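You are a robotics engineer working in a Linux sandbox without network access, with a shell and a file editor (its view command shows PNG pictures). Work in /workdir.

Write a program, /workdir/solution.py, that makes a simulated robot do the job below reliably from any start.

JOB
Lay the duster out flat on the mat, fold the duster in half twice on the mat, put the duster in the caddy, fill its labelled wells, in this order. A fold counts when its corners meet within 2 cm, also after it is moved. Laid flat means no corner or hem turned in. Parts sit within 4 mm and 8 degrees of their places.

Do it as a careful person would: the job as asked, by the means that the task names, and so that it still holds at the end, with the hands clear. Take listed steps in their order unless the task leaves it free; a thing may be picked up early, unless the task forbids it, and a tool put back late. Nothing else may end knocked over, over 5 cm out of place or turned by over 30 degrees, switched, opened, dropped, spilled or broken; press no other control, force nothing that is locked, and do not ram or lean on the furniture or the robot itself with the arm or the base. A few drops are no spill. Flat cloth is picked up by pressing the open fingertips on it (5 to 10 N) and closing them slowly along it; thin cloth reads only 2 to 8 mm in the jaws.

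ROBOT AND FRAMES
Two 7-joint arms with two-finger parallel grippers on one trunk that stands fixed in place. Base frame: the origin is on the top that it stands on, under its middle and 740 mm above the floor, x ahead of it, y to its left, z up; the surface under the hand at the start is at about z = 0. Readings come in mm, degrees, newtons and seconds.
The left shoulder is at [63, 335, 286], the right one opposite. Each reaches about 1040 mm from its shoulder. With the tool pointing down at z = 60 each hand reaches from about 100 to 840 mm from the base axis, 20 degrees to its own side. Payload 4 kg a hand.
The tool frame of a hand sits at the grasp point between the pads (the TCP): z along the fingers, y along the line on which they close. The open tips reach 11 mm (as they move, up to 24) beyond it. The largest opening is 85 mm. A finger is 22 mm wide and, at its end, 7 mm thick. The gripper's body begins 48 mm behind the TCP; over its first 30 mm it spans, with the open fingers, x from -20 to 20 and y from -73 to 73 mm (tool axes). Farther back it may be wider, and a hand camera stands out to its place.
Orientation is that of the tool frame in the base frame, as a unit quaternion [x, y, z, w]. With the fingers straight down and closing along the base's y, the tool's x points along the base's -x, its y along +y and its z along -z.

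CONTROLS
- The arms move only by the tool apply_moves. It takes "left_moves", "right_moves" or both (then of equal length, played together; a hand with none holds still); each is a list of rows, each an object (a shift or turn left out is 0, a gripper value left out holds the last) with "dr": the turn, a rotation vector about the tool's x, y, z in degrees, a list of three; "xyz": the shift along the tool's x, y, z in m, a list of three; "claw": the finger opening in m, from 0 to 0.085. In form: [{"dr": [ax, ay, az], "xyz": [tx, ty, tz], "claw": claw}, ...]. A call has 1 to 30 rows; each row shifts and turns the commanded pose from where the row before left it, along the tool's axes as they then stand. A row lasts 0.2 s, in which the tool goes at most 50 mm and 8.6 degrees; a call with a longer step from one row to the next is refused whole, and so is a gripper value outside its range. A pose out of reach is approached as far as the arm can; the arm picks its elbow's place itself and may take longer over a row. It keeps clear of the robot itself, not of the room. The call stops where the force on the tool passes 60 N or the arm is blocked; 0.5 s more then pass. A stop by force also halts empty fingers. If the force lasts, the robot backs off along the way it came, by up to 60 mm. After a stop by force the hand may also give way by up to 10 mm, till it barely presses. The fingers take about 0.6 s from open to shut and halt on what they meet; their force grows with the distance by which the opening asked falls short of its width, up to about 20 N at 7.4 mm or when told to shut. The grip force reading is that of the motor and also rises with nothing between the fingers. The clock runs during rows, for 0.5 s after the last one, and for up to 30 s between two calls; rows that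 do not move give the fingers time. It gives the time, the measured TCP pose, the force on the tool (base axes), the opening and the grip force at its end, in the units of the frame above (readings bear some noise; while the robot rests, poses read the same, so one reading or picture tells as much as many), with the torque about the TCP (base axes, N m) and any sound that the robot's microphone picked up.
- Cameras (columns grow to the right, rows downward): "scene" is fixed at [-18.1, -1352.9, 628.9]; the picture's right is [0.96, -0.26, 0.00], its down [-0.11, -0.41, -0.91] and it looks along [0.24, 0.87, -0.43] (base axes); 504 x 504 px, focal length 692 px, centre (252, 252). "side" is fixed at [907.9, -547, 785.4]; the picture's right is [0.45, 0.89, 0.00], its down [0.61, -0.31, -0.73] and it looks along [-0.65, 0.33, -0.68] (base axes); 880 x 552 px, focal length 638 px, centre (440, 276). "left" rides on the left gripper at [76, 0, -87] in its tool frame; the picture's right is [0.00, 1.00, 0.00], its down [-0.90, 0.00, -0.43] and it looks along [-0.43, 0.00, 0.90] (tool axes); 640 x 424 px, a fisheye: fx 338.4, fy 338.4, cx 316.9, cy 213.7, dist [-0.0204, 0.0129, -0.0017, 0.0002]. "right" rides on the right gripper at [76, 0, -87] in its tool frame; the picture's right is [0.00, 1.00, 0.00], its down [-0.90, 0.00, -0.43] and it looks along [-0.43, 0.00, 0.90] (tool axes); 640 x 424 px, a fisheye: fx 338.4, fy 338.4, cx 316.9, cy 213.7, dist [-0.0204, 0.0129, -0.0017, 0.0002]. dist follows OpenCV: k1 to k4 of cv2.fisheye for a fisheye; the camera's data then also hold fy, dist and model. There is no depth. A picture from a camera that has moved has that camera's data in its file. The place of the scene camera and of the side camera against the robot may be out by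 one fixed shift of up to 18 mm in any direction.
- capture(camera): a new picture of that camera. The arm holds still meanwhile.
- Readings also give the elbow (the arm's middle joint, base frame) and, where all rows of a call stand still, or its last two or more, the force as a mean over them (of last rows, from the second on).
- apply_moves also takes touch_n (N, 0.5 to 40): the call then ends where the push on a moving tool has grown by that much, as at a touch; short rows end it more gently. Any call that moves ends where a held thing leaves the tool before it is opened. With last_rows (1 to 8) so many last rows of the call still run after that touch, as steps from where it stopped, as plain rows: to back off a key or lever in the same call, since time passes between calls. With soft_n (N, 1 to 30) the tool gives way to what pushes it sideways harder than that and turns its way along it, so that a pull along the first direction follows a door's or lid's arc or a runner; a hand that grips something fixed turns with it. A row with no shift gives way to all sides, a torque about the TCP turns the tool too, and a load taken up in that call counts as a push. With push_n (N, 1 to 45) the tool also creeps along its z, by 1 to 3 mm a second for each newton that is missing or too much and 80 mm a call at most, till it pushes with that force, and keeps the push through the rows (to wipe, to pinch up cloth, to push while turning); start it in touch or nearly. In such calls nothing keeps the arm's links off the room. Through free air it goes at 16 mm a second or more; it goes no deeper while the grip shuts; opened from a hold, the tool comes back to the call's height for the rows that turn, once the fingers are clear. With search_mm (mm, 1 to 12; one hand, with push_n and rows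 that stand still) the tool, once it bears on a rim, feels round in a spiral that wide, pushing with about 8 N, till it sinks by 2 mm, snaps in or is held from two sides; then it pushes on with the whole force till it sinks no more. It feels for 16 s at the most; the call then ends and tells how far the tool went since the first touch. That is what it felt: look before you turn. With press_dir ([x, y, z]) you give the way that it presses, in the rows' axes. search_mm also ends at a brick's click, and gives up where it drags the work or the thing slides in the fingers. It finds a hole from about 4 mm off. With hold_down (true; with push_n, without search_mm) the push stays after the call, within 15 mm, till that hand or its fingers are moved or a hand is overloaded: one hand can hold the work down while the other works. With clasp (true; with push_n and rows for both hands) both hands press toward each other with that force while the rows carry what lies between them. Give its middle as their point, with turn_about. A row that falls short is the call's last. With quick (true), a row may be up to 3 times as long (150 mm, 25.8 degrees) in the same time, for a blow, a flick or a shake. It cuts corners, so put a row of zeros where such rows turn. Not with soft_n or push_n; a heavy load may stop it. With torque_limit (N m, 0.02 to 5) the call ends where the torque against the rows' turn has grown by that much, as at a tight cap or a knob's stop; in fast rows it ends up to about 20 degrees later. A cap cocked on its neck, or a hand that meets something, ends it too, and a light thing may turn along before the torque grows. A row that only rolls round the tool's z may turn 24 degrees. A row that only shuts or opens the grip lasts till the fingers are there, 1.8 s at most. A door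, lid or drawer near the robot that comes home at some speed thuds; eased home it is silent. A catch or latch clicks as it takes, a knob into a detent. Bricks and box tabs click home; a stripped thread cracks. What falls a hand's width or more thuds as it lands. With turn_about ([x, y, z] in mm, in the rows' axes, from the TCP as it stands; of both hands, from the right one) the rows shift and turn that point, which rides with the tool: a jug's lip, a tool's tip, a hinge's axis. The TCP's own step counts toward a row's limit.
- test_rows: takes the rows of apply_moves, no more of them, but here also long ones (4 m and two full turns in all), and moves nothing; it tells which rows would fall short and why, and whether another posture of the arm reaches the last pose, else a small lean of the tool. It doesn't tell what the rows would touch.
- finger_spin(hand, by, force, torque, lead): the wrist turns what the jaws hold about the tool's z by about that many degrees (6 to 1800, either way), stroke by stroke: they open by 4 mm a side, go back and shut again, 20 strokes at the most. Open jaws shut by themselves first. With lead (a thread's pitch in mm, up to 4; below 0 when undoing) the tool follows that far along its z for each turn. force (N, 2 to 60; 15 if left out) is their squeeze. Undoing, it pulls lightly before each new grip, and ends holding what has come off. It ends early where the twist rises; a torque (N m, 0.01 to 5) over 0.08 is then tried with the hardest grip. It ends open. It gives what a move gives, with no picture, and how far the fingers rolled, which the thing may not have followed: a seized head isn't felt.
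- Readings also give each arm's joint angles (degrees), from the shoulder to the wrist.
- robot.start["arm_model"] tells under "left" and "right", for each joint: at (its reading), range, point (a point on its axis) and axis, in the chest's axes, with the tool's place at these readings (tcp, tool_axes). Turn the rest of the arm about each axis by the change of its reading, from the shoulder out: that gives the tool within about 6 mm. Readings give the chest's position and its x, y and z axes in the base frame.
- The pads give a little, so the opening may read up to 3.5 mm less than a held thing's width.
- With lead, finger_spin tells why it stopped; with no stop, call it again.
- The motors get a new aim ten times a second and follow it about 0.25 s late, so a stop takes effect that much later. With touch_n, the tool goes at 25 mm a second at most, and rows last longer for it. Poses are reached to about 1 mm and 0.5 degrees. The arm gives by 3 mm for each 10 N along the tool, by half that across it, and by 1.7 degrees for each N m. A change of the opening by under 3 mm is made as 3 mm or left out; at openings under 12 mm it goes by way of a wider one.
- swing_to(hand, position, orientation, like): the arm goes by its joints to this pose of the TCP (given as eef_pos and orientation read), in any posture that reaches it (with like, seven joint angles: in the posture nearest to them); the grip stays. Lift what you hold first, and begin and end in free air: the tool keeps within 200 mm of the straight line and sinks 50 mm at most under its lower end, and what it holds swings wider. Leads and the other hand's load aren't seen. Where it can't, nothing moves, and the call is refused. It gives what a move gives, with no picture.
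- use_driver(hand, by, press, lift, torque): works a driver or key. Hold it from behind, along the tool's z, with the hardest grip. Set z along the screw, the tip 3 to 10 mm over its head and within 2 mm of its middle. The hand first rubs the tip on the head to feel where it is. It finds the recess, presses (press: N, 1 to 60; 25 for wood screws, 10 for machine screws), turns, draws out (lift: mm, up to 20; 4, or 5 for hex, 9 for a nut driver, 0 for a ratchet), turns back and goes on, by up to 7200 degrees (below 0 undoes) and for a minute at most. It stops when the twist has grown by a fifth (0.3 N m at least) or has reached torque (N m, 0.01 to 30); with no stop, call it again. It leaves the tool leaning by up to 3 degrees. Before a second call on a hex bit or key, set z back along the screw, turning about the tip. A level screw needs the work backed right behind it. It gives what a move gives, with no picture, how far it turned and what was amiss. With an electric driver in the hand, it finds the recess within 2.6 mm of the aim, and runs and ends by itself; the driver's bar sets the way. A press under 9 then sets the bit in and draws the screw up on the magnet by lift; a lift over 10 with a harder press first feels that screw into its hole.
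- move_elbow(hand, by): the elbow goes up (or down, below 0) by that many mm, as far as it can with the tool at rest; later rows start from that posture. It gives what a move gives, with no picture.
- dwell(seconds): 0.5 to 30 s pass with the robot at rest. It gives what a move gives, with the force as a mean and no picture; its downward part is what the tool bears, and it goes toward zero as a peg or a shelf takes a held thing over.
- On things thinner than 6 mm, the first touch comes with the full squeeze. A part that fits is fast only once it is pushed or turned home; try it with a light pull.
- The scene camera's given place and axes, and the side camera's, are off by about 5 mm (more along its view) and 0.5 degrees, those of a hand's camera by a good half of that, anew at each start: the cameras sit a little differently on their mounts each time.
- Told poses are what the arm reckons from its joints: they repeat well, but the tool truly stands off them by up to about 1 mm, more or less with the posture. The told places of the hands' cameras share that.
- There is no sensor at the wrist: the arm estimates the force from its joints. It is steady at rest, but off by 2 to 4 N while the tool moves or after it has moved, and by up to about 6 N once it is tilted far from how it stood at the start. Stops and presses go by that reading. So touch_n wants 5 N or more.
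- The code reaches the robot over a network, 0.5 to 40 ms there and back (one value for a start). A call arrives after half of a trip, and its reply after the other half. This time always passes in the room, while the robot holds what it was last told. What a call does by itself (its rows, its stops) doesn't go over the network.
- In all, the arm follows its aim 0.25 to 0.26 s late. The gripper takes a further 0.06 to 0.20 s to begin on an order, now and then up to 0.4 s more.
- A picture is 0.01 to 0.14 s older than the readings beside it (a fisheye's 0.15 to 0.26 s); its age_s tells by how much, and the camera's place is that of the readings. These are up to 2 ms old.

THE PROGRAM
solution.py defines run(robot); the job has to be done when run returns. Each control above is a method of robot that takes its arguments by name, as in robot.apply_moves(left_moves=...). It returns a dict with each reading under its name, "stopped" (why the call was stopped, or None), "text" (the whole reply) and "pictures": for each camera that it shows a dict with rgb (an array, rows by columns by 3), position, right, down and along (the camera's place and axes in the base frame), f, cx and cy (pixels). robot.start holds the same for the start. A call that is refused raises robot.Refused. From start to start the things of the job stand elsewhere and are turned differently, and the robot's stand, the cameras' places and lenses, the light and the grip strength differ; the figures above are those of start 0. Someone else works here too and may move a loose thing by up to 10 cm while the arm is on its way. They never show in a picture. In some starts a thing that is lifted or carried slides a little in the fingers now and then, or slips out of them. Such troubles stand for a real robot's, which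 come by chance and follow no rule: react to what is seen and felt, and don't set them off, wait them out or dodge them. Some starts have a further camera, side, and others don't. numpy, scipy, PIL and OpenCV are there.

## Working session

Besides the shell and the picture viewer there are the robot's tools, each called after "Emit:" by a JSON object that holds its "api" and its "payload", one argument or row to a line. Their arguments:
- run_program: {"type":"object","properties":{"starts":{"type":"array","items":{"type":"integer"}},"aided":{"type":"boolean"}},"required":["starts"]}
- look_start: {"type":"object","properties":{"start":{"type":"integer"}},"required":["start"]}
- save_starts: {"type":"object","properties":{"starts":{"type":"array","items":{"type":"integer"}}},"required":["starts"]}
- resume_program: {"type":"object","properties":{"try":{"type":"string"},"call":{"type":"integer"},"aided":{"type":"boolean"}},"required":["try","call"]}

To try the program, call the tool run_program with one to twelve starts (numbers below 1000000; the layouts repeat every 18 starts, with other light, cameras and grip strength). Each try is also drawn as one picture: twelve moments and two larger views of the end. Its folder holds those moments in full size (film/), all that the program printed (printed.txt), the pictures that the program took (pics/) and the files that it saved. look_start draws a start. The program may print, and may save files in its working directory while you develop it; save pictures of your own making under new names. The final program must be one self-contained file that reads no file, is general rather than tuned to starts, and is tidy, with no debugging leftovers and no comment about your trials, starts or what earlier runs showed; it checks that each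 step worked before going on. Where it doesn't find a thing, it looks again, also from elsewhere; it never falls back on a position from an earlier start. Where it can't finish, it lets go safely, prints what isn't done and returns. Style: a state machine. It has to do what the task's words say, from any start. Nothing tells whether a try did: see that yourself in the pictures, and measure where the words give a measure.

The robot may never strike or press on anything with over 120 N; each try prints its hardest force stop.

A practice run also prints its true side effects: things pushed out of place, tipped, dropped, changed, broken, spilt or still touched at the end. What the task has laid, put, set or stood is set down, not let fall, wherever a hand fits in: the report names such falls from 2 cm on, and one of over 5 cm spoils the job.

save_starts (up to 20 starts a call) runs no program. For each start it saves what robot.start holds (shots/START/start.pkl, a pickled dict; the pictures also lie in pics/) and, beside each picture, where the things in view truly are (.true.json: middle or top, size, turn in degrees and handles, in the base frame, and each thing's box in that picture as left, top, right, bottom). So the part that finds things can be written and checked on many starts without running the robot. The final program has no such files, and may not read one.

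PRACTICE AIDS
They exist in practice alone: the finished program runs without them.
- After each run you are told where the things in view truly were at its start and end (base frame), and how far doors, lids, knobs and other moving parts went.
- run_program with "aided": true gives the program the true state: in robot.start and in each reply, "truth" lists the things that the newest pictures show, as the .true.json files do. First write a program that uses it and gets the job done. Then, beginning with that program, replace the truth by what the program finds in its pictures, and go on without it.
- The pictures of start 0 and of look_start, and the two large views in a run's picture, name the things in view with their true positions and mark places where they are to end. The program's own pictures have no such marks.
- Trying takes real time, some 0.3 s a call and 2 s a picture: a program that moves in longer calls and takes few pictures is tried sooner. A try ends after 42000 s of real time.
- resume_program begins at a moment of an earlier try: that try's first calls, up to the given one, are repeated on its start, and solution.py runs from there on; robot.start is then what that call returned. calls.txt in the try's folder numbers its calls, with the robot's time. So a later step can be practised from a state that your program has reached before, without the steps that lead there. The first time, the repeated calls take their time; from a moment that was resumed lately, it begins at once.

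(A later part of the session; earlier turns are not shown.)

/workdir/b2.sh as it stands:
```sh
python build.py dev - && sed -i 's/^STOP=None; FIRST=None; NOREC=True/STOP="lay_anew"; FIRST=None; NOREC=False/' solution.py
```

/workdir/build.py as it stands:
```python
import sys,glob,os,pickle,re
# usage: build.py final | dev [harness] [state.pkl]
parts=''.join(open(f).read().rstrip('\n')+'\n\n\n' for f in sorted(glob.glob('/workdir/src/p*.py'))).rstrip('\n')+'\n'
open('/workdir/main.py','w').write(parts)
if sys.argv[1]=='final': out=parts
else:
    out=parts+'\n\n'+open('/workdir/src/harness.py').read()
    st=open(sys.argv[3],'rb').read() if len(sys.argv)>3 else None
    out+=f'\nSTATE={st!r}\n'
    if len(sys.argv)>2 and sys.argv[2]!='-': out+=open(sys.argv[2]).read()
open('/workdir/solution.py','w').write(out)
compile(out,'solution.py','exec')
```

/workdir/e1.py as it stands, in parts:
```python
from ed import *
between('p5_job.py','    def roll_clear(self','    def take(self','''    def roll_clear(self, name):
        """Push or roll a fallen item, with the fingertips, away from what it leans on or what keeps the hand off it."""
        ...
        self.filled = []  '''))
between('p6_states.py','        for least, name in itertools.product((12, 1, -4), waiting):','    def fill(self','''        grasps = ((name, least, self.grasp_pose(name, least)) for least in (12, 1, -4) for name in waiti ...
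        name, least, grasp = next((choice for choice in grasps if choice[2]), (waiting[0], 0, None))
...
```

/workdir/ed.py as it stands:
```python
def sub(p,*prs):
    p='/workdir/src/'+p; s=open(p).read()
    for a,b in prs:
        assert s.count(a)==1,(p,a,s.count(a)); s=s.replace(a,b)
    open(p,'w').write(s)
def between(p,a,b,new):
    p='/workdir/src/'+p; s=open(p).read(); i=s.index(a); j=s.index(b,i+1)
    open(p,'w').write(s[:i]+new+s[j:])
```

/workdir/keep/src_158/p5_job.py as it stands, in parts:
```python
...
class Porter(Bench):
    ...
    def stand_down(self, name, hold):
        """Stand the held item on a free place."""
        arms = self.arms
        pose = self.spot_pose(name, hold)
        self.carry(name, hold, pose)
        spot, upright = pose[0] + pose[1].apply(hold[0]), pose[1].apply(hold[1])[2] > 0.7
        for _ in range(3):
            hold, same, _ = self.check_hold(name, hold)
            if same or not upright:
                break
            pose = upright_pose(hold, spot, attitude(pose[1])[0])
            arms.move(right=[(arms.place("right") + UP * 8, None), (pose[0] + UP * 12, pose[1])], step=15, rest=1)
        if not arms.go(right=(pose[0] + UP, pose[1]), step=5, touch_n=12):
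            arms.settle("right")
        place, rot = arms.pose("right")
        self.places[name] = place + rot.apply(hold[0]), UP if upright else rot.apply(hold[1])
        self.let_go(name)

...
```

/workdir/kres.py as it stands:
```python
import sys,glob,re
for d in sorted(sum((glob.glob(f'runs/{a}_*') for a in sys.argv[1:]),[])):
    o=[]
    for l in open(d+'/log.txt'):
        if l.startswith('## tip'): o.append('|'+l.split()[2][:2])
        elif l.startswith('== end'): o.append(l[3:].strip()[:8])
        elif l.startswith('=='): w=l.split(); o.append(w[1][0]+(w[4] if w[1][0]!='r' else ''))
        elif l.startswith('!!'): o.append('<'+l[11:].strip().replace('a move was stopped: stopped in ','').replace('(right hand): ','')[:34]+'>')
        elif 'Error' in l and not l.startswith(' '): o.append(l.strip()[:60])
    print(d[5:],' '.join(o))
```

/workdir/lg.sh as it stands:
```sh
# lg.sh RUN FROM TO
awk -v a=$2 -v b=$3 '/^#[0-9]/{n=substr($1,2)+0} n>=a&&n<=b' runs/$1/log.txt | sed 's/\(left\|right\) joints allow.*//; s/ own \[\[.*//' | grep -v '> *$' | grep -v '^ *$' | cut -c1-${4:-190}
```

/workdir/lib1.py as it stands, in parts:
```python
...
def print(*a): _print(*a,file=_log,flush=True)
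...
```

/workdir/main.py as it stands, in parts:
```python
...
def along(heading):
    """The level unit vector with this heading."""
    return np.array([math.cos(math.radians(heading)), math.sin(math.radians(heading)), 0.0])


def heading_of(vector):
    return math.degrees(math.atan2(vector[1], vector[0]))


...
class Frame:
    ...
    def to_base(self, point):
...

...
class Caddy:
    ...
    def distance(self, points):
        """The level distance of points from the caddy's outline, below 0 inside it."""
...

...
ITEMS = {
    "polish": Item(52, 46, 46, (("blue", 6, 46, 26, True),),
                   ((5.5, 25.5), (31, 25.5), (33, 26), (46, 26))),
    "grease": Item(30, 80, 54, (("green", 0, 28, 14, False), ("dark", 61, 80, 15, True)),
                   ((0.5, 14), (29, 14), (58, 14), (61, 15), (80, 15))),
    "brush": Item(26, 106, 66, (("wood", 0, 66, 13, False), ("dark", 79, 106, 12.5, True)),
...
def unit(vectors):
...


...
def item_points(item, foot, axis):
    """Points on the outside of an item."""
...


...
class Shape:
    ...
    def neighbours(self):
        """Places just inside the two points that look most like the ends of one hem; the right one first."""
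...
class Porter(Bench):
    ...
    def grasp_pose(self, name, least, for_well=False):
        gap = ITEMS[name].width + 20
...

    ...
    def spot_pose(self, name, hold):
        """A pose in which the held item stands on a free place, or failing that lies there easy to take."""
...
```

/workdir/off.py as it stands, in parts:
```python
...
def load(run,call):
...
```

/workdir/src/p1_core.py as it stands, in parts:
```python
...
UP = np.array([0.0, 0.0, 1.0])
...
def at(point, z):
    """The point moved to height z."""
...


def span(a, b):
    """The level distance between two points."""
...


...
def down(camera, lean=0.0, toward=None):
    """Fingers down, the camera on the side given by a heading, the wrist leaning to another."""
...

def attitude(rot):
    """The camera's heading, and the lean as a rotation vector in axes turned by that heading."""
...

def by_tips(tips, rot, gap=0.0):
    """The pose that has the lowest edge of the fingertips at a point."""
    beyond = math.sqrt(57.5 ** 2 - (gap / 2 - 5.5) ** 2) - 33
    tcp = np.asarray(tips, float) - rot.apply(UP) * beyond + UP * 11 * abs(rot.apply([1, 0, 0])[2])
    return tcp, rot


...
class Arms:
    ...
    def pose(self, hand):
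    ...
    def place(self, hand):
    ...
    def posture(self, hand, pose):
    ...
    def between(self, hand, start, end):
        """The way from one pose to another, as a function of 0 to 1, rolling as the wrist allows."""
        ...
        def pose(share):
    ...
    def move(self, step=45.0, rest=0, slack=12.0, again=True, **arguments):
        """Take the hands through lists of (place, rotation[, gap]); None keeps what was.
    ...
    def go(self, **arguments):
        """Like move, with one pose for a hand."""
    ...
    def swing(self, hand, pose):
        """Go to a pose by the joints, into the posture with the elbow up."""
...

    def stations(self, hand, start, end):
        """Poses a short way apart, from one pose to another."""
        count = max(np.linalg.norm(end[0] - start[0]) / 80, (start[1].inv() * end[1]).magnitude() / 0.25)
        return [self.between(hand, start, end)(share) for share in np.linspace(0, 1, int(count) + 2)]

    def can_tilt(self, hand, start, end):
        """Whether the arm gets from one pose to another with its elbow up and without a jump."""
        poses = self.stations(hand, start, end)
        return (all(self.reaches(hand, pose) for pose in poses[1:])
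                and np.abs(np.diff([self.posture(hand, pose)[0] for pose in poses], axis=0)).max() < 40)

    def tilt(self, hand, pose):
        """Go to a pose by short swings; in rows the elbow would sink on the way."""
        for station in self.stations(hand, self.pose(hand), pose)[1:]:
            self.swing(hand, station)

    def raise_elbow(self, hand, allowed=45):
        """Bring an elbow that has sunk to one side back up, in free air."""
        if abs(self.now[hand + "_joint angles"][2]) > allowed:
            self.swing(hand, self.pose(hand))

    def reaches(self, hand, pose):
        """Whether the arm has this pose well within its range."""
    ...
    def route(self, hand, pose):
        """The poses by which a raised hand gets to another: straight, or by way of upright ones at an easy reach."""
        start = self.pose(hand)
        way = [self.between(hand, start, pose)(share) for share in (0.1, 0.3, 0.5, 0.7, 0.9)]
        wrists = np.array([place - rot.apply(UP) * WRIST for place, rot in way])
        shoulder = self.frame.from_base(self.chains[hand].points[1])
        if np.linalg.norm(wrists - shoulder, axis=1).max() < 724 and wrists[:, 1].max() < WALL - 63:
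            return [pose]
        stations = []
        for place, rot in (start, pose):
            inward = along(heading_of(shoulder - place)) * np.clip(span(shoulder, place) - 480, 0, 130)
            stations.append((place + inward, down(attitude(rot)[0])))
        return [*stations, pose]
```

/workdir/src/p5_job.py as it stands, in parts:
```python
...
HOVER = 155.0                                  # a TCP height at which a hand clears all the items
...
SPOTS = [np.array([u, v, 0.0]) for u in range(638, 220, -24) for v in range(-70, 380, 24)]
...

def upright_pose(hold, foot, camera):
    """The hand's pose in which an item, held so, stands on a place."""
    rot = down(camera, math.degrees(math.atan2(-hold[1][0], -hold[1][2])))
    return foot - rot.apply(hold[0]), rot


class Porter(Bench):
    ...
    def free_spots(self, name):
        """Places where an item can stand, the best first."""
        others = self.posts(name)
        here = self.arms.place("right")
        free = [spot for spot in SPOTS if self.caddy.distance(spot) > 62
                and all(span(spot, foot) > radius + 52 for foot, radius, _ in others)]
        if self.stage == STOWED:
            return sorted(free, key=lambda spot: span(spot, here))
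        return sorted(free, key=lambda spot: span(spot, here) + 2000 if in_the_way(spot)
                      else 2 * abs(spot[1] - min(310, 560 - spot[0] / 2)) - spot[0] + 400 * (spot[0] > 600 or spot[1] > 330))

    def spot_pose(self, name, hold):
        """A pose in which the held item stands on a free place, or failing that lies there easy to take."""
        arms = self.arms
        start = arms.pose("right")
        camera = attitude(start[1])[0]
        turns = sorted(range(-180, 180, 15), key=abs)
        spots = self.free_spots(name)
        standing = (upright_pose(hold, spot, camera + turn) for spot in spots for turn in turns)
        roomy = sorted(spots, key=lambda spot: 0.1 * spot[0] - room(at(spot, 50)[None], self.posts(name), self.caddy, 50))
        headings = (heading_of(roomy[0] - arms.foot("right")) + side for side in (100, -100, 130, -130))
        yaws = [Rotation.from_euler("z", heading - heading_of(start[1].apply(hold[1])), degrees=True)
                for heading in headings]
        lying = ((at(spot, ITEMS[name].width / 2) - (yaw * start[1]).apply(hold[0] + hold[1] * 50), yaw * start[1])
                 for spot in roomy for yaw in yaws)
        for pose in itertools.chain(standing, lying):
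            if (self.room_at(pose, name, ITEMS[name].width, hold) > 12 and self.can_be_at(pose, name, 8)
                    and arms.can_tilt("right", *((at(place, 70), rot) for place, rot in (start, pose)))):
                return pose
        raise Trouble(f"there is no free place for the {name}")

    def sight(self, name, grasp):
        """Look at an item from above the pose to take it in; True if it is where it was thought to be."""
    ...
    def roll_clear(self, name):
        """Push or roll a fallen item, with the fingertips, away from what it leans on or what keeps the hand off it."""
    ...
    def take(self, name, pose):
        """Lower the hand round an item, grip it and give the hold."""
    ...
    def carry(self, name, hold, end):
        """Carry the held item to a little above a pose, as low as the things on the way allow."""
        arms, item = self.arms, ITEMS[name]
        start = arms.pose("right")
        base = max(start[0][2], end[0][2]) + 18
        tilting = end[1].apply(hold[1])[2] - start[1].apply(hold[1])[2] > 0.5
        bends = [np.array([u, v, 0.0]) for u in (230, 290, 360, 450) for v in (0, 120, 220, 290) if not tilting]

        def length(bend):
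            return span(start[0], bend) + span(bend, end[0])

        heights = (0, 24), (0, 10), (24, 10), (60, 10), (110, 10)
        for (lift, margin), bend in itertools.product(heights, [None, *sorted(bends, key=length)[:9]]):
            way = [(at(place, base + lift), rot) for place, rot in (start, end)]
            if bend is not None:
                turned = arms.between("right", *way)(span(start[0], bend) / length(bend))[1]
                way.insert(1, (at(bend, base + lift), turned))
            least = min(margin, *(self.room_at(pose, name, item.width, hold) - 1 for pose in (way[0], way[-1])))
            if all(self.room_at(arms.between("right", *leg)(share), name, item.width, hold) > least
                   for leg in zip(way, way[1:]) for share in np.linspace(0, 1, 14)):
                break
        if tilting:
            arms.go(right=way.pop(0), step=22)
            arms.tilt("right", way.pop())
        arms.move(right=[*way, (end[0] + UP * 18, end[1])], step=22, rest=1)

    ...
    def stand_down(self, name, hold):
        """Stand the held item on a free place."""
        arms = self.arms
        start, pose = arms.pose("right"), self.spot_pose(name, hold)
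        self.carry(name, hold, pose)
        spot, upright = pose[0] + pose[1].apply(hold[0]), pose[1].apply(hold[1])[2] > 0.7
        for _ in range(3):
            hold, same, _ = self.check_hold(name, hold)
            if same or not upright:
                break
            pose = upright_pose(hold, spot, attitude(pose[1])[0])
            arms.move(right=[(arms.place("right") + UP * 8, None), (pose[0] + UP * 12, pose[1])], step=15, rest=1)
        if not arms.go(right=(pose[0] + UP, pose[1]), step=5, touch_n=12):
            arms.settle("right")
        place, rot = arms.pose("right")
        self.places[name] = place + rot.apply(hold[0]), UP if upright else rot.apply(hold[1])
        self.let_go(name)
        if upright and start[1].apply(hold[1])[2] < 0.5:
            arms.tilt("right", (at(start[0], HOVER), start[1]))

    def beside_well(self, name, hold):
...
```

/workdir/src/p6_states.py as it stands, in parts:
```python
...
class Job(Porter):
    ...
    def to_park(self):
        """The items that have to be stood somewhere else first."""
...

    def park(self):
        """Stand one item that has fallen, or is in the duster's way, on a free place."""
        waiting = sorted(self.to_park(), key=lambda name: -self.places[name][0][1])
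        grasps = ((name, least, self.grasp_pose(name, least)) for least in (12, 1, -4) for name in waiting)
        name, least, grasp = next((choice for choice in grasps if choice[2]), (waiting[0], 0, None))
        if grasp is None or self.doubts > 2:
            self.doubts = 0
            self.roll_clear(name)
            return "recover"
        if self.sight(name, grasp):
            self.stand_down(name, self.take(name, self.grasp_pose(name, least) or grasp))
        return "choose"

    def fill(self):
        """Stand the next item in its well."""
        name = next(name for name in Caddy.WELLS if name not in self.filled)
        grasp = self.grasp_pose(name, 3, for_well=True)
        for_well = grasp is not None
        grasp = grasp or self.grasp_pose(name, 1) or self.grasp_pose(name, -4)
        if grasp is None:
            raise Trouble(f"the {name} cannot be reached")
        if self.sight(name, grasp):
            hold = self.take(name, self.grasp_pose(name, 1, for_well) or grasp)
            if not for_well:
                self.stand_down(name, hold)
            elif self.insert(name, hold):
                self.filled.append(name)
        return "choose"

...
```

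```bash
cd /workdir && cat off.py && cat > m9.py <<'E'
from off import *
import multiprocessing as mp, time
job=load('159_start1018',273)
def test(a):
    u,v,h=a
    name='brush'; it=ITEMS[name]; ax=along(h)
    job.places[name]=(np.array([u,v,13.])-ax*53,ax)
    g=job.grasp_pose(name,12) or job.grasp_pose(name,1)
    if g is None: return 'x'
    job.arms.now=dict(job.arms.now,right_eef_pos=job.arms.frame.to_base(g[0]),right_orientation=(job.arms.frame.turn*g[1]).as_quat())
    foot=job.places[name][0]; flat=np.array([1,0,1])
    hold=g[1].inv().apply(foot-g[0])*flat,unit(g[1].inv().apply(ax)*flat)
    t=time.process_time()
    try: p=job.spot_pose(name,hold)
    except Trouble: return '!'
    return str(min(9,int(time.process_time()-t))) if p[1].apply(hold[1])[2]>0.7 else '-'
if __name__=='__main__':
    P=[(225,147),(280,200),(250,280),(300,330),(400,200),(280,60),(150,150),(270,-40)]
    H=range(0,360,15)
    with mp.Pool(8) as pool: R=pool.map(test,[(u,v,h) for u,v in P for h in H])
    for i,p in enumerate(P): print(p,'out',round(heading_of(np.array([*p,0])-job.arms.foot('right'))),''.join(R[i*24:i*24+24]))
E
nproc; time OMP_NUM_THREADS=1 python m9.py
```

```text
import pickle,numpy as np,types
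import main as M
from main import *
def load(run,call):
    import glob
    st,n,(d,fr,model)=pickle.load(open(sorted(glob.glob(f'runs/{run}/state_{call:03d}_*.pkl'))[-1],'rb'))
    r=types.SimpleNamespace(start=dict(model)); job=Job(r)
    for k,v in d.items():
        if isinstance(v,tuple) and v and isinstance(v[0],str) and v[0]=='obj': o=object.__new__(getattr(M,v[1])); o.__dict__=v[2]; v=o
        setattr(job,k,v)
    job.arms.frame.__dict__=fr
    return job
import json
from PIL import Image
def pic(f):
    d=json.load(open(f[:-4]+'.json')); d={k:np.array(v) if isinstance(v,list) else v for k,v in d.items()}; d['rgb']=np.array(Image.open(f).convert('RGB')); return d
2
(225, 147) out 74 88544141111117--2-------
(280, 200) out 69 --0--32-000000-00------7
(250, 280) out 76 ------010222211411------
(300, 330) out 72 -----x----111132-1------
(400, 200) out 55 xxxxxxxxxxxxxxxxxxxxxxxx
(280, 60) out 59 7765554322336-----------
(150, 150) out 86 --7444-1---------3------
(270, -40) out 48 -77555565543---------9--
real	6m55.101s
user	13m2.852s
sys	0m0.369s
```

```bash
cd /workdir && python - <<'E'
from ed import *
sub('p1_core.py',('''def by_tips(tips, rot, gap=0.0):''','''def without_lean(pose):
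    return pose[0], down(attitude(pose[1])[0])


def by_tips(tips, rot, gap=0.0):'''))
between('p1_core.py','    def stations(self, hand, start, end):','    def raise_elbow(','''    def stations(self, hand, start, end):
        """Poses a small turn apart, from one pose to another."""
        count = int((start[1].inv() * end[1]).magnitude() / 0.3) + 2
        return [self.between(hand, start, end)(share) for share in np.linspace(0, 1, count)]

    def can_tilt(self, hand, pose):
        """Whether the hand gets from upright into a leaning pose with the elbow up and without a jump."""
        poses = self.stations(hand, without_lean(pose), pose)
        return (all(self.reaches(hand, station) for station in poses)
                and np.abs(np.diff([self.posture(hand, station)[0] for station in poses], axis=0)).max() < 48)

    def tilt(self, hand, pose):
        """Go to a pose by short swings; in rows the elbow would sink on the way."""
        for station in self.stations(hand, self.pose(hand), pose)[1:]:
            self.swing(hand, station)

''')
sub('p1_core.py',("""            stations.append((place + inward, down(attitude(rot)[0])))
""","""            stations.append(without_lean((place + inward, rot)))
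"""))
sub('p5_job.py',("""                    and arms.can_tilt("right", *((at(place, 70), rot) for place, rot in (start, pose)))):
""","""                    and arms.can_tilt("right", (at(pose[0], HOVER), pose[1]))):
"""),
("""        tilting = end[1].apply(hold[1])[2] - start[1].apply(hold[1])[2] > 0.5
        bends = [np.array([u, v, 0.0]) for u in (230, 290, 360, 450) for v in (0, 120, 220, 290) if not tilting]
""","""        poses = [start, without_lean(end), end] if leans_far(end) else [start, end]
        bends = [np.array([u, v, 0.0]) for u in (230, 290, 360, 450) for v in (0, 120, 220, 290)]
"""),
("""            way = [(at(place, base + lift), rot) for place, rot in (start, end)]
            if bend is not None:
                turned = arms.between("right", *way)(""","""            way = [(at(place, base + lift), rot) for place, rot in poses]
            if bend is not None:
                turned = arms.between("right", *way[:2])("""),
("""        if tilting:
            arms.go(right=way.pop(0), step=22)
            arms.tilt("right", way.pop())
""","""        if leans_far(end):
            arms.move(right=way[:-1], step=22)
            arms.tilt("right", way[-1])
            way = []
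"""),
("""        start, pose = arms.pose("right"), self.spot_pose(name, hold)
""","""        pose = self.spot_pose(name, hold)
"""),
("""        if upright and start[1].apply(hold[1])[2] < 0.5:
            arms.tilt("right", (at(start[0], HOVER), start[1]))
""","""        if leans_far(pose):
            arms.tilt("right", without_lean(arms.pose("right")))
"""),
('''def upright_pose(hold, foot, camera):''','''def leans_far(pose):
    return pose[1].apply(UP)[2] > -0.77


def upright_pose(hold, foot, camera):'''),
("""        free = [spot for spot in SPOTS if self.caddy.distance(spot) > 62
""","""        free = [spot for spot in SPOTS if self.caddy.distance(spot) > 62 and span(spot, self.arms.foot("right")) < 690
"""))
between('p6_states.py','    def park(self):','    def fill(self):','''    def neighbours(self, name):
        """The loose items that stand right beside an item."""
        outside = item_points(ITEMS[name], *self.places[name])
        return [other for other, (foot, _) in self.places.items() if other not in (name, *self.filled)
                and min(span(point, foot) for point in outside) < ITEMS[other].width / 2 + 25]

    def park(self):
        """Stand one item that has fallen, or is in the way of the duster or of such an item, on a free place."""
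        waiting = sorted(self.to_park(), key=lambda name: -self.places[name][0][1])
        choices = [(name, least) for names, least in ((waiting, 12), (waiting, 5), (self.neighbours(waiting[0]), 1),
                                                      (waiting, 1), (waiting, -4)) for name in names]
        grasps = ((name, least, self.grasp_pose(name, least)) for name, least in choices)
        name, least, grasp = next((choice for choice in grasps if choice[2]), (waiting[0], 0, None))
        if grasp is None or self.doubts > 2:
            self.doubts = 0
            self.roll_clear(name)
            return "recover"
        if self.sight(name, grasp):
            self.stand_down(name, self.take(name, self.grasp_pose(name, least) or grasp))
        return "choose"

''')
E
python build.py dev k1.py; sed -i 's/P=\[.*/P=[(225,147),(280,200),(300,330),(150,150)]/; s/Pool(8)/Pool(2)/' m9.py; time OMP_NUM_THREADS=1 python m9.py; grep -h "swing was stopped" runs/159_*/log.txt | cut -c1-200
```

```text
(225, 147) out 74 11100111111111111-011111
(280, 200) out 69 -00--00-0000000000000000
(300, 330) out 72 -----x----00000000------
(150, 150) out 86 111111-0-----0-2-2--2111
!! TROUBLE a swing was stopped: stopped (right hand): the held thing left the tool; the commanded pose is now the measured one
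!! TROUBLE a swing was stopped: stopped (right hand): the held thing left the tool; the commanded pose is now the measured one
!! TROUBLE a swing was stopped: stopped (right hand): the held thing left the tool; the commanded pose is now the measured one
real	1m15.563s
user	2m16.238s
sys	0m0.111s
```

Emit:
{"api": "run_program", "payload": {
  "starts": [57,58,59,60,63,1018],
  "aided": true
}}

```text
start 57: the program ran to its end; ended at 715 s after 401 calls; force stops 0; side effects: none; picture: runs/160_start57/film.png
truly, at the start (base frame, mm): duster middle [456.0, -515.0, 17.0], its own corners [[326.0, -582.0, 12.0], [513.0, -657.0, 5.0], [578.0, -510.0, 5.0], [387.0, -388.0, 5.0]], 35% lying open; mat top [110.0, -103.0, 2.0], turned 45.0 degrees; caddy top [454.0, -515.0, 4.0], turned 67.0 degrees; caddy middle [469.0, -479.0, 13.0], turned -23.0 degrees; tool oil dropper middle [194.0, -448.0, 54.0], turned -1.0 degrees; polish tin middle [360.0, -206.0, 24.0], turned 28.0 degrees; grease stick middle [229.0, -393.0, 40.0], turned -55.0 degrees; round brush middle [353.0, -293.0, 53.0], turned -21.0 degrees; deep twenty-four socket middle [584.0, -682.0, 33.0], turned -57.0 degrees; spark plug socket middle [641.0, -624.0, 32.0], turned -66.0 degrees; short thirty-two socket middle [524.0, -744.0, 19.0], turned 151.0 degrees; drive adaptor middle [705.0, -565.0, 20.0], turned -58.0 degrees; tall socket extension middle [638.0, -740.0, 63.0], turned -75.0 degrees; deep twenty-seven socket middle [698.0, -679.0, 33.0], turned -60.0 degrees; deep eighteen socket middle [576.0, -797.0, 33.0], turned 165.0 degrees
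truly, at the end (base frame, mm): duster middle [457.0, -515.0, 17.0], its own corners [[326.0, -581.0, 13.0], [513.0, -658.0, 5.0], [579.0, -511.0, 5.0], [388.0, -387.0, 5.0]], 35% lying open; mat top [110.0, -103.0, 2.0], turned 45.0 degrees; caddy top [455.0, -515.0, 4.0], turned 66.0 degrees; caddy middle [471.0, -479.0, 13.0], turned -24.0 degrees; tool oil dropper middle [439.0, -334.0, 58.0], turned -119.0 degrees; polish tin middle [498.0, -360.0, 27.0], turned 4.0 degrees; grease stick middle [554.0, -384.0, 44.0], turned -79.0 degrees; round brush middle [601.0, -404.0, 57.0], turned -126.0 degrees; drive adaptor middle [705.0, -565.0, 20.0], turned -58.0 degrees; spark plug socket middle [641.0, -624.0, 32.0], turned -66.0 degrees; short twenty-four socket middle [756.0, -619.0, 19.0], turned 175.0 degrees; deep twenty-four socket middle [584.0, -682.0, 33.0], turned -57.0 degrees; deep twenty-seven socket middle [698.0, -679.0, 33.0], turned -60.0 degrees; tall socket extension middle [638.0, -740.0, 63.0], turned -75.0 degrees; short thirty-two socket middle [524.0, -744.0, 19.0], turned 151.0 degrees; deep eighteen socket middle [576.0, -797.0, 33.0], turned 165.0 degrees

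start 58: the program ran to its end; ended at 883 s after 497 calls; force stops 0; side effects: none; picture: runs/160_start58/film.png
truly, at the start (base frame, mm): duster middle [392.0, -526.0, 17.0], its own corners [[246.0, -512.0, 12.0], [364.0, -676.0, 5.0], [498.0, -587.0, 5.0], [402.0, -381.0, 5.0]], 34% lying open; mat top [110.0, -103.0, 2.0], turned 45.0 degrees; caddy top [390.0, -525.0, 4.0], turned 34.0 degrees; caddy middle [423.0, -503.0, 13.0], turned -56.0 degrees; tool oil dropper middle [174.0, -436.0, 54.0], turned -32.0 degrees; polish tin middle [396.0, -255.0, 23.0], turned 71.0 degrees; grease stick middle [266.0, -404.0, 40.0], turned 110.0 degrees; round brush middle [287.0, -322.0, 53.0], turned -50.0 degrees; deep twenty-four socket middle [584.0, -682.0, 33.0], turned -57.0 degrees; spark plug socket middle [641.0, -624.0, 32.0], turned -66.0 degrees; short thirty-two socket middle [524.0, -744.0, 19.0], turned 151.0 degrees; tall socket extension middle [638.0, -740.0, 63.0], turned -75.0 degrees; drive adaptor middle [705.0, -565.0, 20.0], turned -58.0 degrees
truly, at the end (base frame, mm): duster middle [394.0, -520.0, 17.0], its own corners [[247.0, -505.0, 12.0], [365.0, -671.0, 5.0], [500.0, -580.0, 5.0], [404.0, -375.0, 5.0]], 35% lying open; mat top [110.0, -103.0, 2.0], turned 45.0 degrees; caddy top [389.0, -520.0, 4.0], turned 34.0 degrees; caddy middle [421.0, -498.0, 13.0], turned -56.0 degrees; tool oil dropper middle [472.0, -359.0, 58.0], turned 161.0 degrees; polish tin middle [507.0, -412.0, 27.0], turned 65.0 degrees; grease stick middle [542.0, -463.0, 44.0], turned -32.0 degrees; round brush middle [570.0, -506.0, 57.0], turned -48.0 degrees; spark plug socket middle [641.0, -624.0, 32.0], turned -66.0 degrees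; drive adaptor middle [705.0, -565.0, 20.0], turned -58.0 degrees; deep twenty-four socket middle [584.0, -682.0, 33.0], turned -57.0 degrees; deep twenty-seven socket middle [698.0, -679.0, 33.0], turned -60.0 degrees; short twenty-four socket middle [756.0, -619.0, 19.0], turned 175.0 degrees; tall socket extension middle [638.0, -740.0, 63.0], turned -75.0 degrees; short thirty-two socket middle [524.0, -744.0, 19.0], turned 151.0 degrees; deep eighteen socket middle [576.0, -797.0, 33.0], turned 165.0 degrees

start 59: the program ran to its end; ended at 723 s after 376 calls; force stops 0; side effects: none; picture: runs/160_start59/film.png
truly, at the start (base frame, mm): duster middle [466.0, -448.0, 17.0], its own corners [[320.0, -467.0, 12.0], [471.0, -601.0, 5.0], [582.0, -484.0, 5.0], [443.0, -305.0, 5.0]], 35% lying open; mat top [110.0, -103.0, 2.0], turned 45.0 degrees; caddy top [463.0, -447.0, 4.0], turned 47.0 degrees; caddy middle [490.0, -419.0, 13.0], turned -43.0 degrees; tool oil dropper middle [228.0, -455.0, 54.0], turned -172.0 degrees; polish tin middle [323.0, -252.0, 24.0], turned -44.0 degrees; grease stick middle [263.0, -380.0, 40.0], turned 171.0 degrees; round brush middle [295.0, -304.0, 53.0], turned -50.0 degrees; deep twenty-four socket middle [584.0, -682.0, 33.0], turned -57.0 degrees; short thirty-two socket middle [524.0, -744.0, 19.0], turned 151.0 degrees; tall socket extension middle [638.0, -740.0, 63.0], turned -75.0 degrees; spark plug socket middle [641.0, -624.0, 32.0], turned -66.0 degrees; deep eighteen socket middle [576.0, -797.0, 33.0], turned 165.0 degrees; deep twenty-seven socket middle [698.0, -679.0, 33.0], turned -60.0 degrees; drive adaptor middle [705.0, -565.0, 20.0], turned -58.0 degrees; short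 twenty-four socket middle [756.0, -619.0, 19.0], turned 175.0 degrees
truly, at the end (base frame, mm): duster middle [466.0, -448.0, 17.0], its own corners [[320.0, -467.0, 12.0], [471.0, -601.0, 5.0], [582.0, -484.0, 5.0], [443.0, -305.0, 5.0]], 35% lying open; mat top [110.0, -103.0, 2.0], turned 45.0 degrees; caddy top [463.0, -447.0, 4.0], turned 47.0 degrees; caddy middle [490.0, -419.0, 13.0], turned -43.0 degrees; tool oil dropper middle [577.0, -130.0, 54.0], turned -173.0 degrees; polish tin middle [731.0, -320.0, 23.0], turned -46.0 degrees; grease stick middle [458.0, -181.0, 40.0], turned 22.0 degrees; round brush middle [764.0, -233.0, 14.0], turned 52.0 degrees; drive adaptor middle [705.0, -565.0, 20.0], turned -58.0 degrees; short twenty-four socket middle [756.0, -619.0, 19.0], turned 175.0 degrees; spark plug socket middle [641.0, -624.0, 32.0], turned -66.0 degrees; deep twenty-seven socket middle [698.0, -679.0, 33.0], turned -60.0 degrees

start 60: the program ran to its end; ended at 1088 s after 606 calls; force stops 0; side effects: none; picture: runs/160_start60/film.png
truly, at the start (base frame, mm): duster middle [397.0, -514.0, 17.0], its own corners [[255.0, -551.0, 12.0], [421.0, -664.0, 5.0], [517.0, -535.0, 5.0], [356.0, -374.0, 5.0]], 35% lying open; mat top [110.0, -103.0, 2.0], turned 45.0 degrees; caddy top [394.0, -513.0, 4.0], turned 54.0 degrees; caddy middle [417.0, -481.0, 13.0], turned -36.0 degrees; tool oil dropper middle [256.0, -383.0, 54.0], turned 10.0 degrees; polish tin middle [415.0, -163.0, 24.0], turned 163.0 degrees; grease stick middle [164.0, -302.0, 42.0], turned 2.0 degrees; round brush middle [323.0, -303.0, 53.0], turned -28.0 degrees; deep twenty-four socket middle [584.0, -682.0, 33.0], turned -57.0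 degrees; spark plug socket middle [641.0, -624.0, 32.0], turned -66.0 degrees; short thirty-two socket middle [524.0, -744.0, 19.0], turned 151.0 degrees; tall socket extension middle [638.0, -740.0, 63.0], turned -75.0 degrees
truly, at the end (base frame, mm): duster middle [397.0, -514.0, 17.0], its own corners [[255.0, -551.0, 12.0], [421.0, -664.0, 5.0], [517.0, -535.0, 5.0], [356.0, -374.0, 5.0]], 35% lying open; mat top [110.0, -103.0, 2.0], turned 45.0 degrees; caddy top [394.0, -513.0, 4.0], turned 54.0 degrees; caddy middle [417.0, -481.0, 13.0], turned -36.0 degrees; tool oil dropper middle [417.0, -333.0, 58.0], turned 178.0 degrees; polish tin middle [467.0, -371.0, 27.0], turned 115.0 degrees; grease stick middle [606.0, -585.0, 15.0], turned 83.0 degrees; round brush middle [577.0, -196.0, 53.0], turned 157.0 degrees

start 63: the program ran to its end; ended at 1211 s after 649 calls; force stops 0; side effects: none; picture: runs/160_start63/film.png
truly, at the start (base frame, mm): duster middle [409.0, -511.0, 17.0], its own corners [[263.0, -524.0, 12.0], [407.0, -664.0, 5.0], [523.0, -552.0, 5.0], [393.0, -367.0, 5.0]], 35% lying open; mat top [110.0, -103.0, 2.0], turned 45.0 degrees; caddy top [407.0, -510.0, 4.0], turned 45.0 degrees; caddy middle [434.0, -483.0, 13.0], turned -45.0 degrees; tool oil dropper middle [206.0, -420.0, 54.0], turned -105.0 degrees; polish tin middle [362.0, -257.0, 23.0], turned 96.0 degrees; grease stick middle [258.0, -356.0, 40.0], turned -135.0 degrees; round brush middle [316.0, -374.0, 53.0], turned -57.0 degrees; deep twenty-four socket middle [584.0, -682.0, 33.0], turned -57.0 degrees; spark plug socket middle [641.0, -624.0, 32.0], turned -66.0 degrees; short thirty-two socket middle [524.0, -744.0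, 19.0], turned 151.0 degrees; tall socket extension middle [638.0, -740.0, 63.0], turned -75.0 degrees
truly, at the end (base frame, mm): duster middle [409.0, -511.0, 17.0], its own corners [[263.0, -524.0, 12.0], [407.0, -664.0, 5.0], [524.0, -553.0, 5.0], [393.0, -367.0, 5.0]], 35% lying open; mat top [110.0, -103.0, 2.0], turned 45.0 degrees; caddy top [407.0, -510.0, 4.0], turned 44.0 degrees; caddy middle [434.0, -483.0, 13.0], turned -46.0 degrees; tool oil dropper middle [459.0, -337.0, 58.0], turned 49.0 degrees; polish tin middle [503.0, -382.0, 27.0], turned 81.0 degrees; grease stick middle [547.0, -426.0, 44.0], turned 130.0 degrees; round brush middle [583.0, -462.0, 57.0], turned 80.0 degrees; drive adaptor middle [705.0, -565.0, 20.0], turned -58.0 degrees; spark plug socket middle [641.0, -624.0, 32.0], turned -66.0 degrees; deep twenty-four socket middle [584.0, -682.0, 33.0], turned -57.0 degrees; short twenty-four socket middle [756.0, -619.0, 19.0], turned 175.0 degrees; deep twenty-seven socket middle [698.0, -679.0, 33.0], turned -60.0 degrees; tall socket extension middle [638.0, -740.0, 63.0], turned -75.0 degrees; short thirty-two socket middle [524.0, -744.0, 19.0], turned 151.0 degrees; deep eighteen socket middle [576.0, -797.0, 33.0], turned 165.0 degrees

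start 1018: the program ran to its end; ended at 925 s after 499 calls; force stops 0; side effects: none; picture: runs/160_start1018/film.png
truly, at the start (base frame, mm): duster middle [475.0, -422.0, 17.0], its own corners [[329.0, -411.0, 12.0], [450.0, -572.0, 5.0], [582.0, -480.0, 5.0], [482.0, -276.0, 5.0]], 34% lying open; mat top [110.0, -103.0, 2.0], turned 45.0 degrees; caddy top [473.0, -420.0, 4.0], turned 36.0 degrees; caddy middle [505.0, -398.0, 13.0], turned -54.0 degrees; tool oil dropper middle [239.0, -440.0, 54.0], turned -92.0 degrees; polish tin middle [356.0, -237.0, 23.0], turned -18.0 degrees; grease stick middle [458.0, -188.0, 40.0], turned -69.0 degrees; round brush middle [283.0, -365.0, 53.0], turned -75.0 degrees; deep twenty-four socket middle [584.0, -682.0, 33.0], turned -57.0 degrees; short thirty-two socket middle [524.0, -744.0, 19.0], turned 151.0 degrees; spark plug socket middle [641.0, -624.0, 32.0], turned -66.0 degrees; tall socket extension middle [638.0, -740.0, 63.0], turned -75.0 degrees; deep eighteen socket middle [576.0, -797.0, 33.0], turned 165.0 degrees; drive adaptor middle [705.0, -565.0, 20.0], turned -58.0 degrees; deep twenty-seven socket middle [698.0, -679.0, 33.0], turned -60.0 degrees; short twenty-four socket middle [756.0, -619.0, 19.0], turned 175.0 degrees
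truly, at the end (base frame, mm): duster middle [474.0, -424.0, 17.0], its own corners [[326.0, -412.0, 12.0], [448.0, -576.0, 5.0], [581.0, -483.0, 5.0], [480.0, -279.0, 5.0]], 35% lying open; mat top [110.0, -103.0, 2.0], turned 45.0 degrees; caddy top [471.0, -424.0, 4.0], turned 36.0 degrees; caddy middle [502.0, -401.0, 13.0], turned -54.0 degrees; tool oil dropper middle [549.0, -261.0, 58.0], turned -143.0 degrees; polish tin middle [697.0, -250.0, 23.0], turned -49.0 degrees; grease stick middle [923.0, -337.0, 15.0], turned -169.0 degrees; round brush middle [442.0, -133.0, 53.0], turned 17.0 degrees
```

```bash
cd /workdir; python kres.py 160
```

```text
160_start1018 s0 |gr r p27 p49 p62 p75 |br r p103 |oi r p140 |br r p168 p170 p172 p174 r p186 p199 r p212 p225 f249 |gr r <the grease was not found> r <the grease was not found> r <the grease was not found> r <the grease was not found> r <the grease was not found> r <the grease was not found> r <the grease was not found> r <the grease was not found> r <the grease was not found> r <the grease was not found> r <the grease was not found> r <the grease was not found> r <the grease was not found> r <the grease was not found> SystemError: stuck
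160_start57 s0 |br r p25 p38 p65 p78 |oi r p106 |gr r p143 p156 |br r p194 p207 f231 |br r p260 f282 |gr r p311 f335 |br r p363 f385 end ok [
160_start58 s0 r p21 <row 15 the held thing left the too> r p39 p52 <row 10 the held thing left the too> r p71 p84 p99 |br r p127 p140 |oi r p181 |gr r p215 p217 p230 p243 p245 f267 |gr r p296 <the grease is not in the hand> r p310 f332 <row 5 the held thing left the tool> r f348 |gr r p376 f400 |br r p431 f455 f481 end ok [
160_start59 s0 |br r p26 p39 p61 p74 |br r p102 p104 p106 p108 r p124 <a swing was stopped: stopped the h> r p145 <row 14 the held thing left the too> r p164 p166 |br r p205 p218 |gr r p259 p272 <row 5 the held thing left the tool> r p288 p310 r p324 r p338 r p352 r p368 <row 7 the held thing left the tool> SystemError: stuck
160_start60 s0 |br r p25 p38 p51 p65 p89 |br r p119 |oi r p154 <a move was refused: it found no wa> r <a move was refused: it found no wa> r <a move was refused: it found no wa> r <a move was refused: it found no wa> r p183 p196 |gr r p233 p256 p278 f280 |br r p309 p331 f353 f370 |gr r <the grease was not found> r <the grease was not found> r p439 <the grease cannot be reached> r <the grease was not found> r <the grease was not found> r <the grease was not found> r <the grease was not found> r <the grease was not found> r <the grease was not found> r <the grease was not found> r <the grease was not found> r <the grease was not found> r <the grease was not found> SystemError: stuck
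160_start63 s0 |br r p26 <row 16 the held thing left the too> r p45 p58 <row 2 the held thing left the tool> r p79 p105 p122 r p137 r p153 r p169 p183 |br r p220 p233 <row 23 the held thing left the too> r p252 p265 <row 17 the held thing left the too> r p284 p297 p321 |gr r p351 <row 24 the held thing left the too> r p371 <row 6 the held thing left the tool> r p390 |gr r p424 <row 15 the held thing left the too> r p440 f462 |br r p491 <row 6 the held thing left the tool> r p507 f531 |gr r p560 f582 |br r p611 f633 end ok [
```

```bash
cd /workdir && grep -B4 -m1 "REFUSED" runs/160_start60/log.txt | cut -c1-330; sh lg.sh 160_start59 102 110 150 | grep -v ' ap l '; sh lg.sh 160_start1018 168 176 150 | grep -v ' ap l '
```

```text
#161 capture right own [[419, -214, 12], [617, -177, 5], [593, -18, 5], [366, -18, 5]] D 297/297 open 0.35 top 55.0
   held 35 [49.9  0.  62.2] was [47.9  0.  62.3] tilt -1.0
#162 t=300.7 ap r [528.8 300.9 154.8] F=[-0.7 -0.7  0. ] gap=36.0 J=[  -5   56  -30   50 -155  -79   72] 
     > right joints allow a turn about the tool's z of: [250.0, -110.0]
REFUSED swing_to it found no way there; nothing moved
#102 capture right
   cloth [[410, -109], [610, -95], [577, 100], [384, 94]] sides [200.6 198.1 192.4 205.1] area 0.337 blunt [17.  21.3 61.7 14.2]
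== park after call 102 rt=236 cpu=14
#103 t=184.8 ap r [580.6 306.8 164.4] F=[1.2 1.3 1. ] gap=84.7 J=[  6  60  15  34 -13  87 -38] 
#104 capture right
   lying 26 [475.7 324.6  13. ] -29 0.39
== park after call 104 rt=240 cpu=15
#105 t=186.8 ap r [567.9 267.7 169. ] F=[ 0.8  0.6 -0.2] gap=84.7 J=[  3  55  17  45 -21  84 -65] 
#106 capture right
   lying 26 [456.2 310.3  13. ] 0 0.46
== park after call 106 rt=243 cpu=15
#107 t=188.5 ap r [516.  305.2 167.7] F=[2.2 0.9 1.4] gap=84.7 J=[  4  64  10  28 -20 101 -45] 
#108 capture right
   lying 26 [463.1 323.8  13. ] -21 0.47
== park after call 108 rt=246 cpu=15
#109 t=192.1 ap r [515.6 306.7 154.9] F=[1.6 1.2 0.7] gap=0.0 J=[   9   58   26   44  -35   90 -146] 
#110 t=196.9 ap r [514.6 306.7  63.8] F=[-0.6  0.8  2.2] gap=0.0 J=[  10   63   26   52  -38   79 -141] stopped in row 11 (right hand): the force on t
#168 capture right
   standing 26 [454.9  48.8  48. ] 0 0.27
   lying 26 [404.7 310.3  13. ] 7 0.52
== park after call 168 rt=371 cpu=23
#169 t=302.0 ap r [510.3 319.  167.8] F=[-1.  -0.6  1.4] gap=85.2 J=[  5  53 -10  48   8  79 -50] 
#170 capture right
   lying 26 [383.4 328.8  13. ] -24 0.51
== park after call 170 rt=375 cpu=23
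#171 t=304.0 ap r [482.7 281.2 168. ] F=[0.5 0.8 1.5] gap=85.2 J=[ -5  50 -12  57  -7  78 -70] 
#172 capture right
   lying 26 [394.2 312.4  13. ] -1 0.43
== park after call 172 rt=378 cpu=24
#173 t=305.8 ap r [499.9 307.  167.7] F=[-0.6  0.1  2. ] gap=85.2 J=[  5  51  -9  54   7  76 -58] 
#174 capture right
   lying 26 [396.4 319.5  13. ] -17 0.5
== park after call 174 rt=380 cpu=24
#175 t=309.2 ap r [459.7 338.1 154.8] F=[-0.4  1.4  2.8] gap=0.0 J=[   8   56    5   47  -18   84 -154] 
#176 t=314.6 ap r [458.8 338.1  30.5] F=[0.4 0.6 2.3] gap=0.0 J=[   8   63    5   54  -19   70 -150] 
```

```bash
cd /workdir && python - <<'E'
from ed import *
sub('p1_core.py',('''        """Bring an elbow that has sunk to one side back up, in free air."""
        if abs(self.now[hand + "_joint angles"][2]) > allowed:
            self.swing(hand, self.pose(hand))
''','''        """Bring an elbow that has sunk to one side back up, in free air, if there is a way."""
        if abs(self.now[hand + "_joint angles"][2]) > allowed:
            with contextlib.suppress(Trouble):
                self.swing(hand, self.pose(hand))
'''))
E
sh b2.sh
```

```text
(no output)
```

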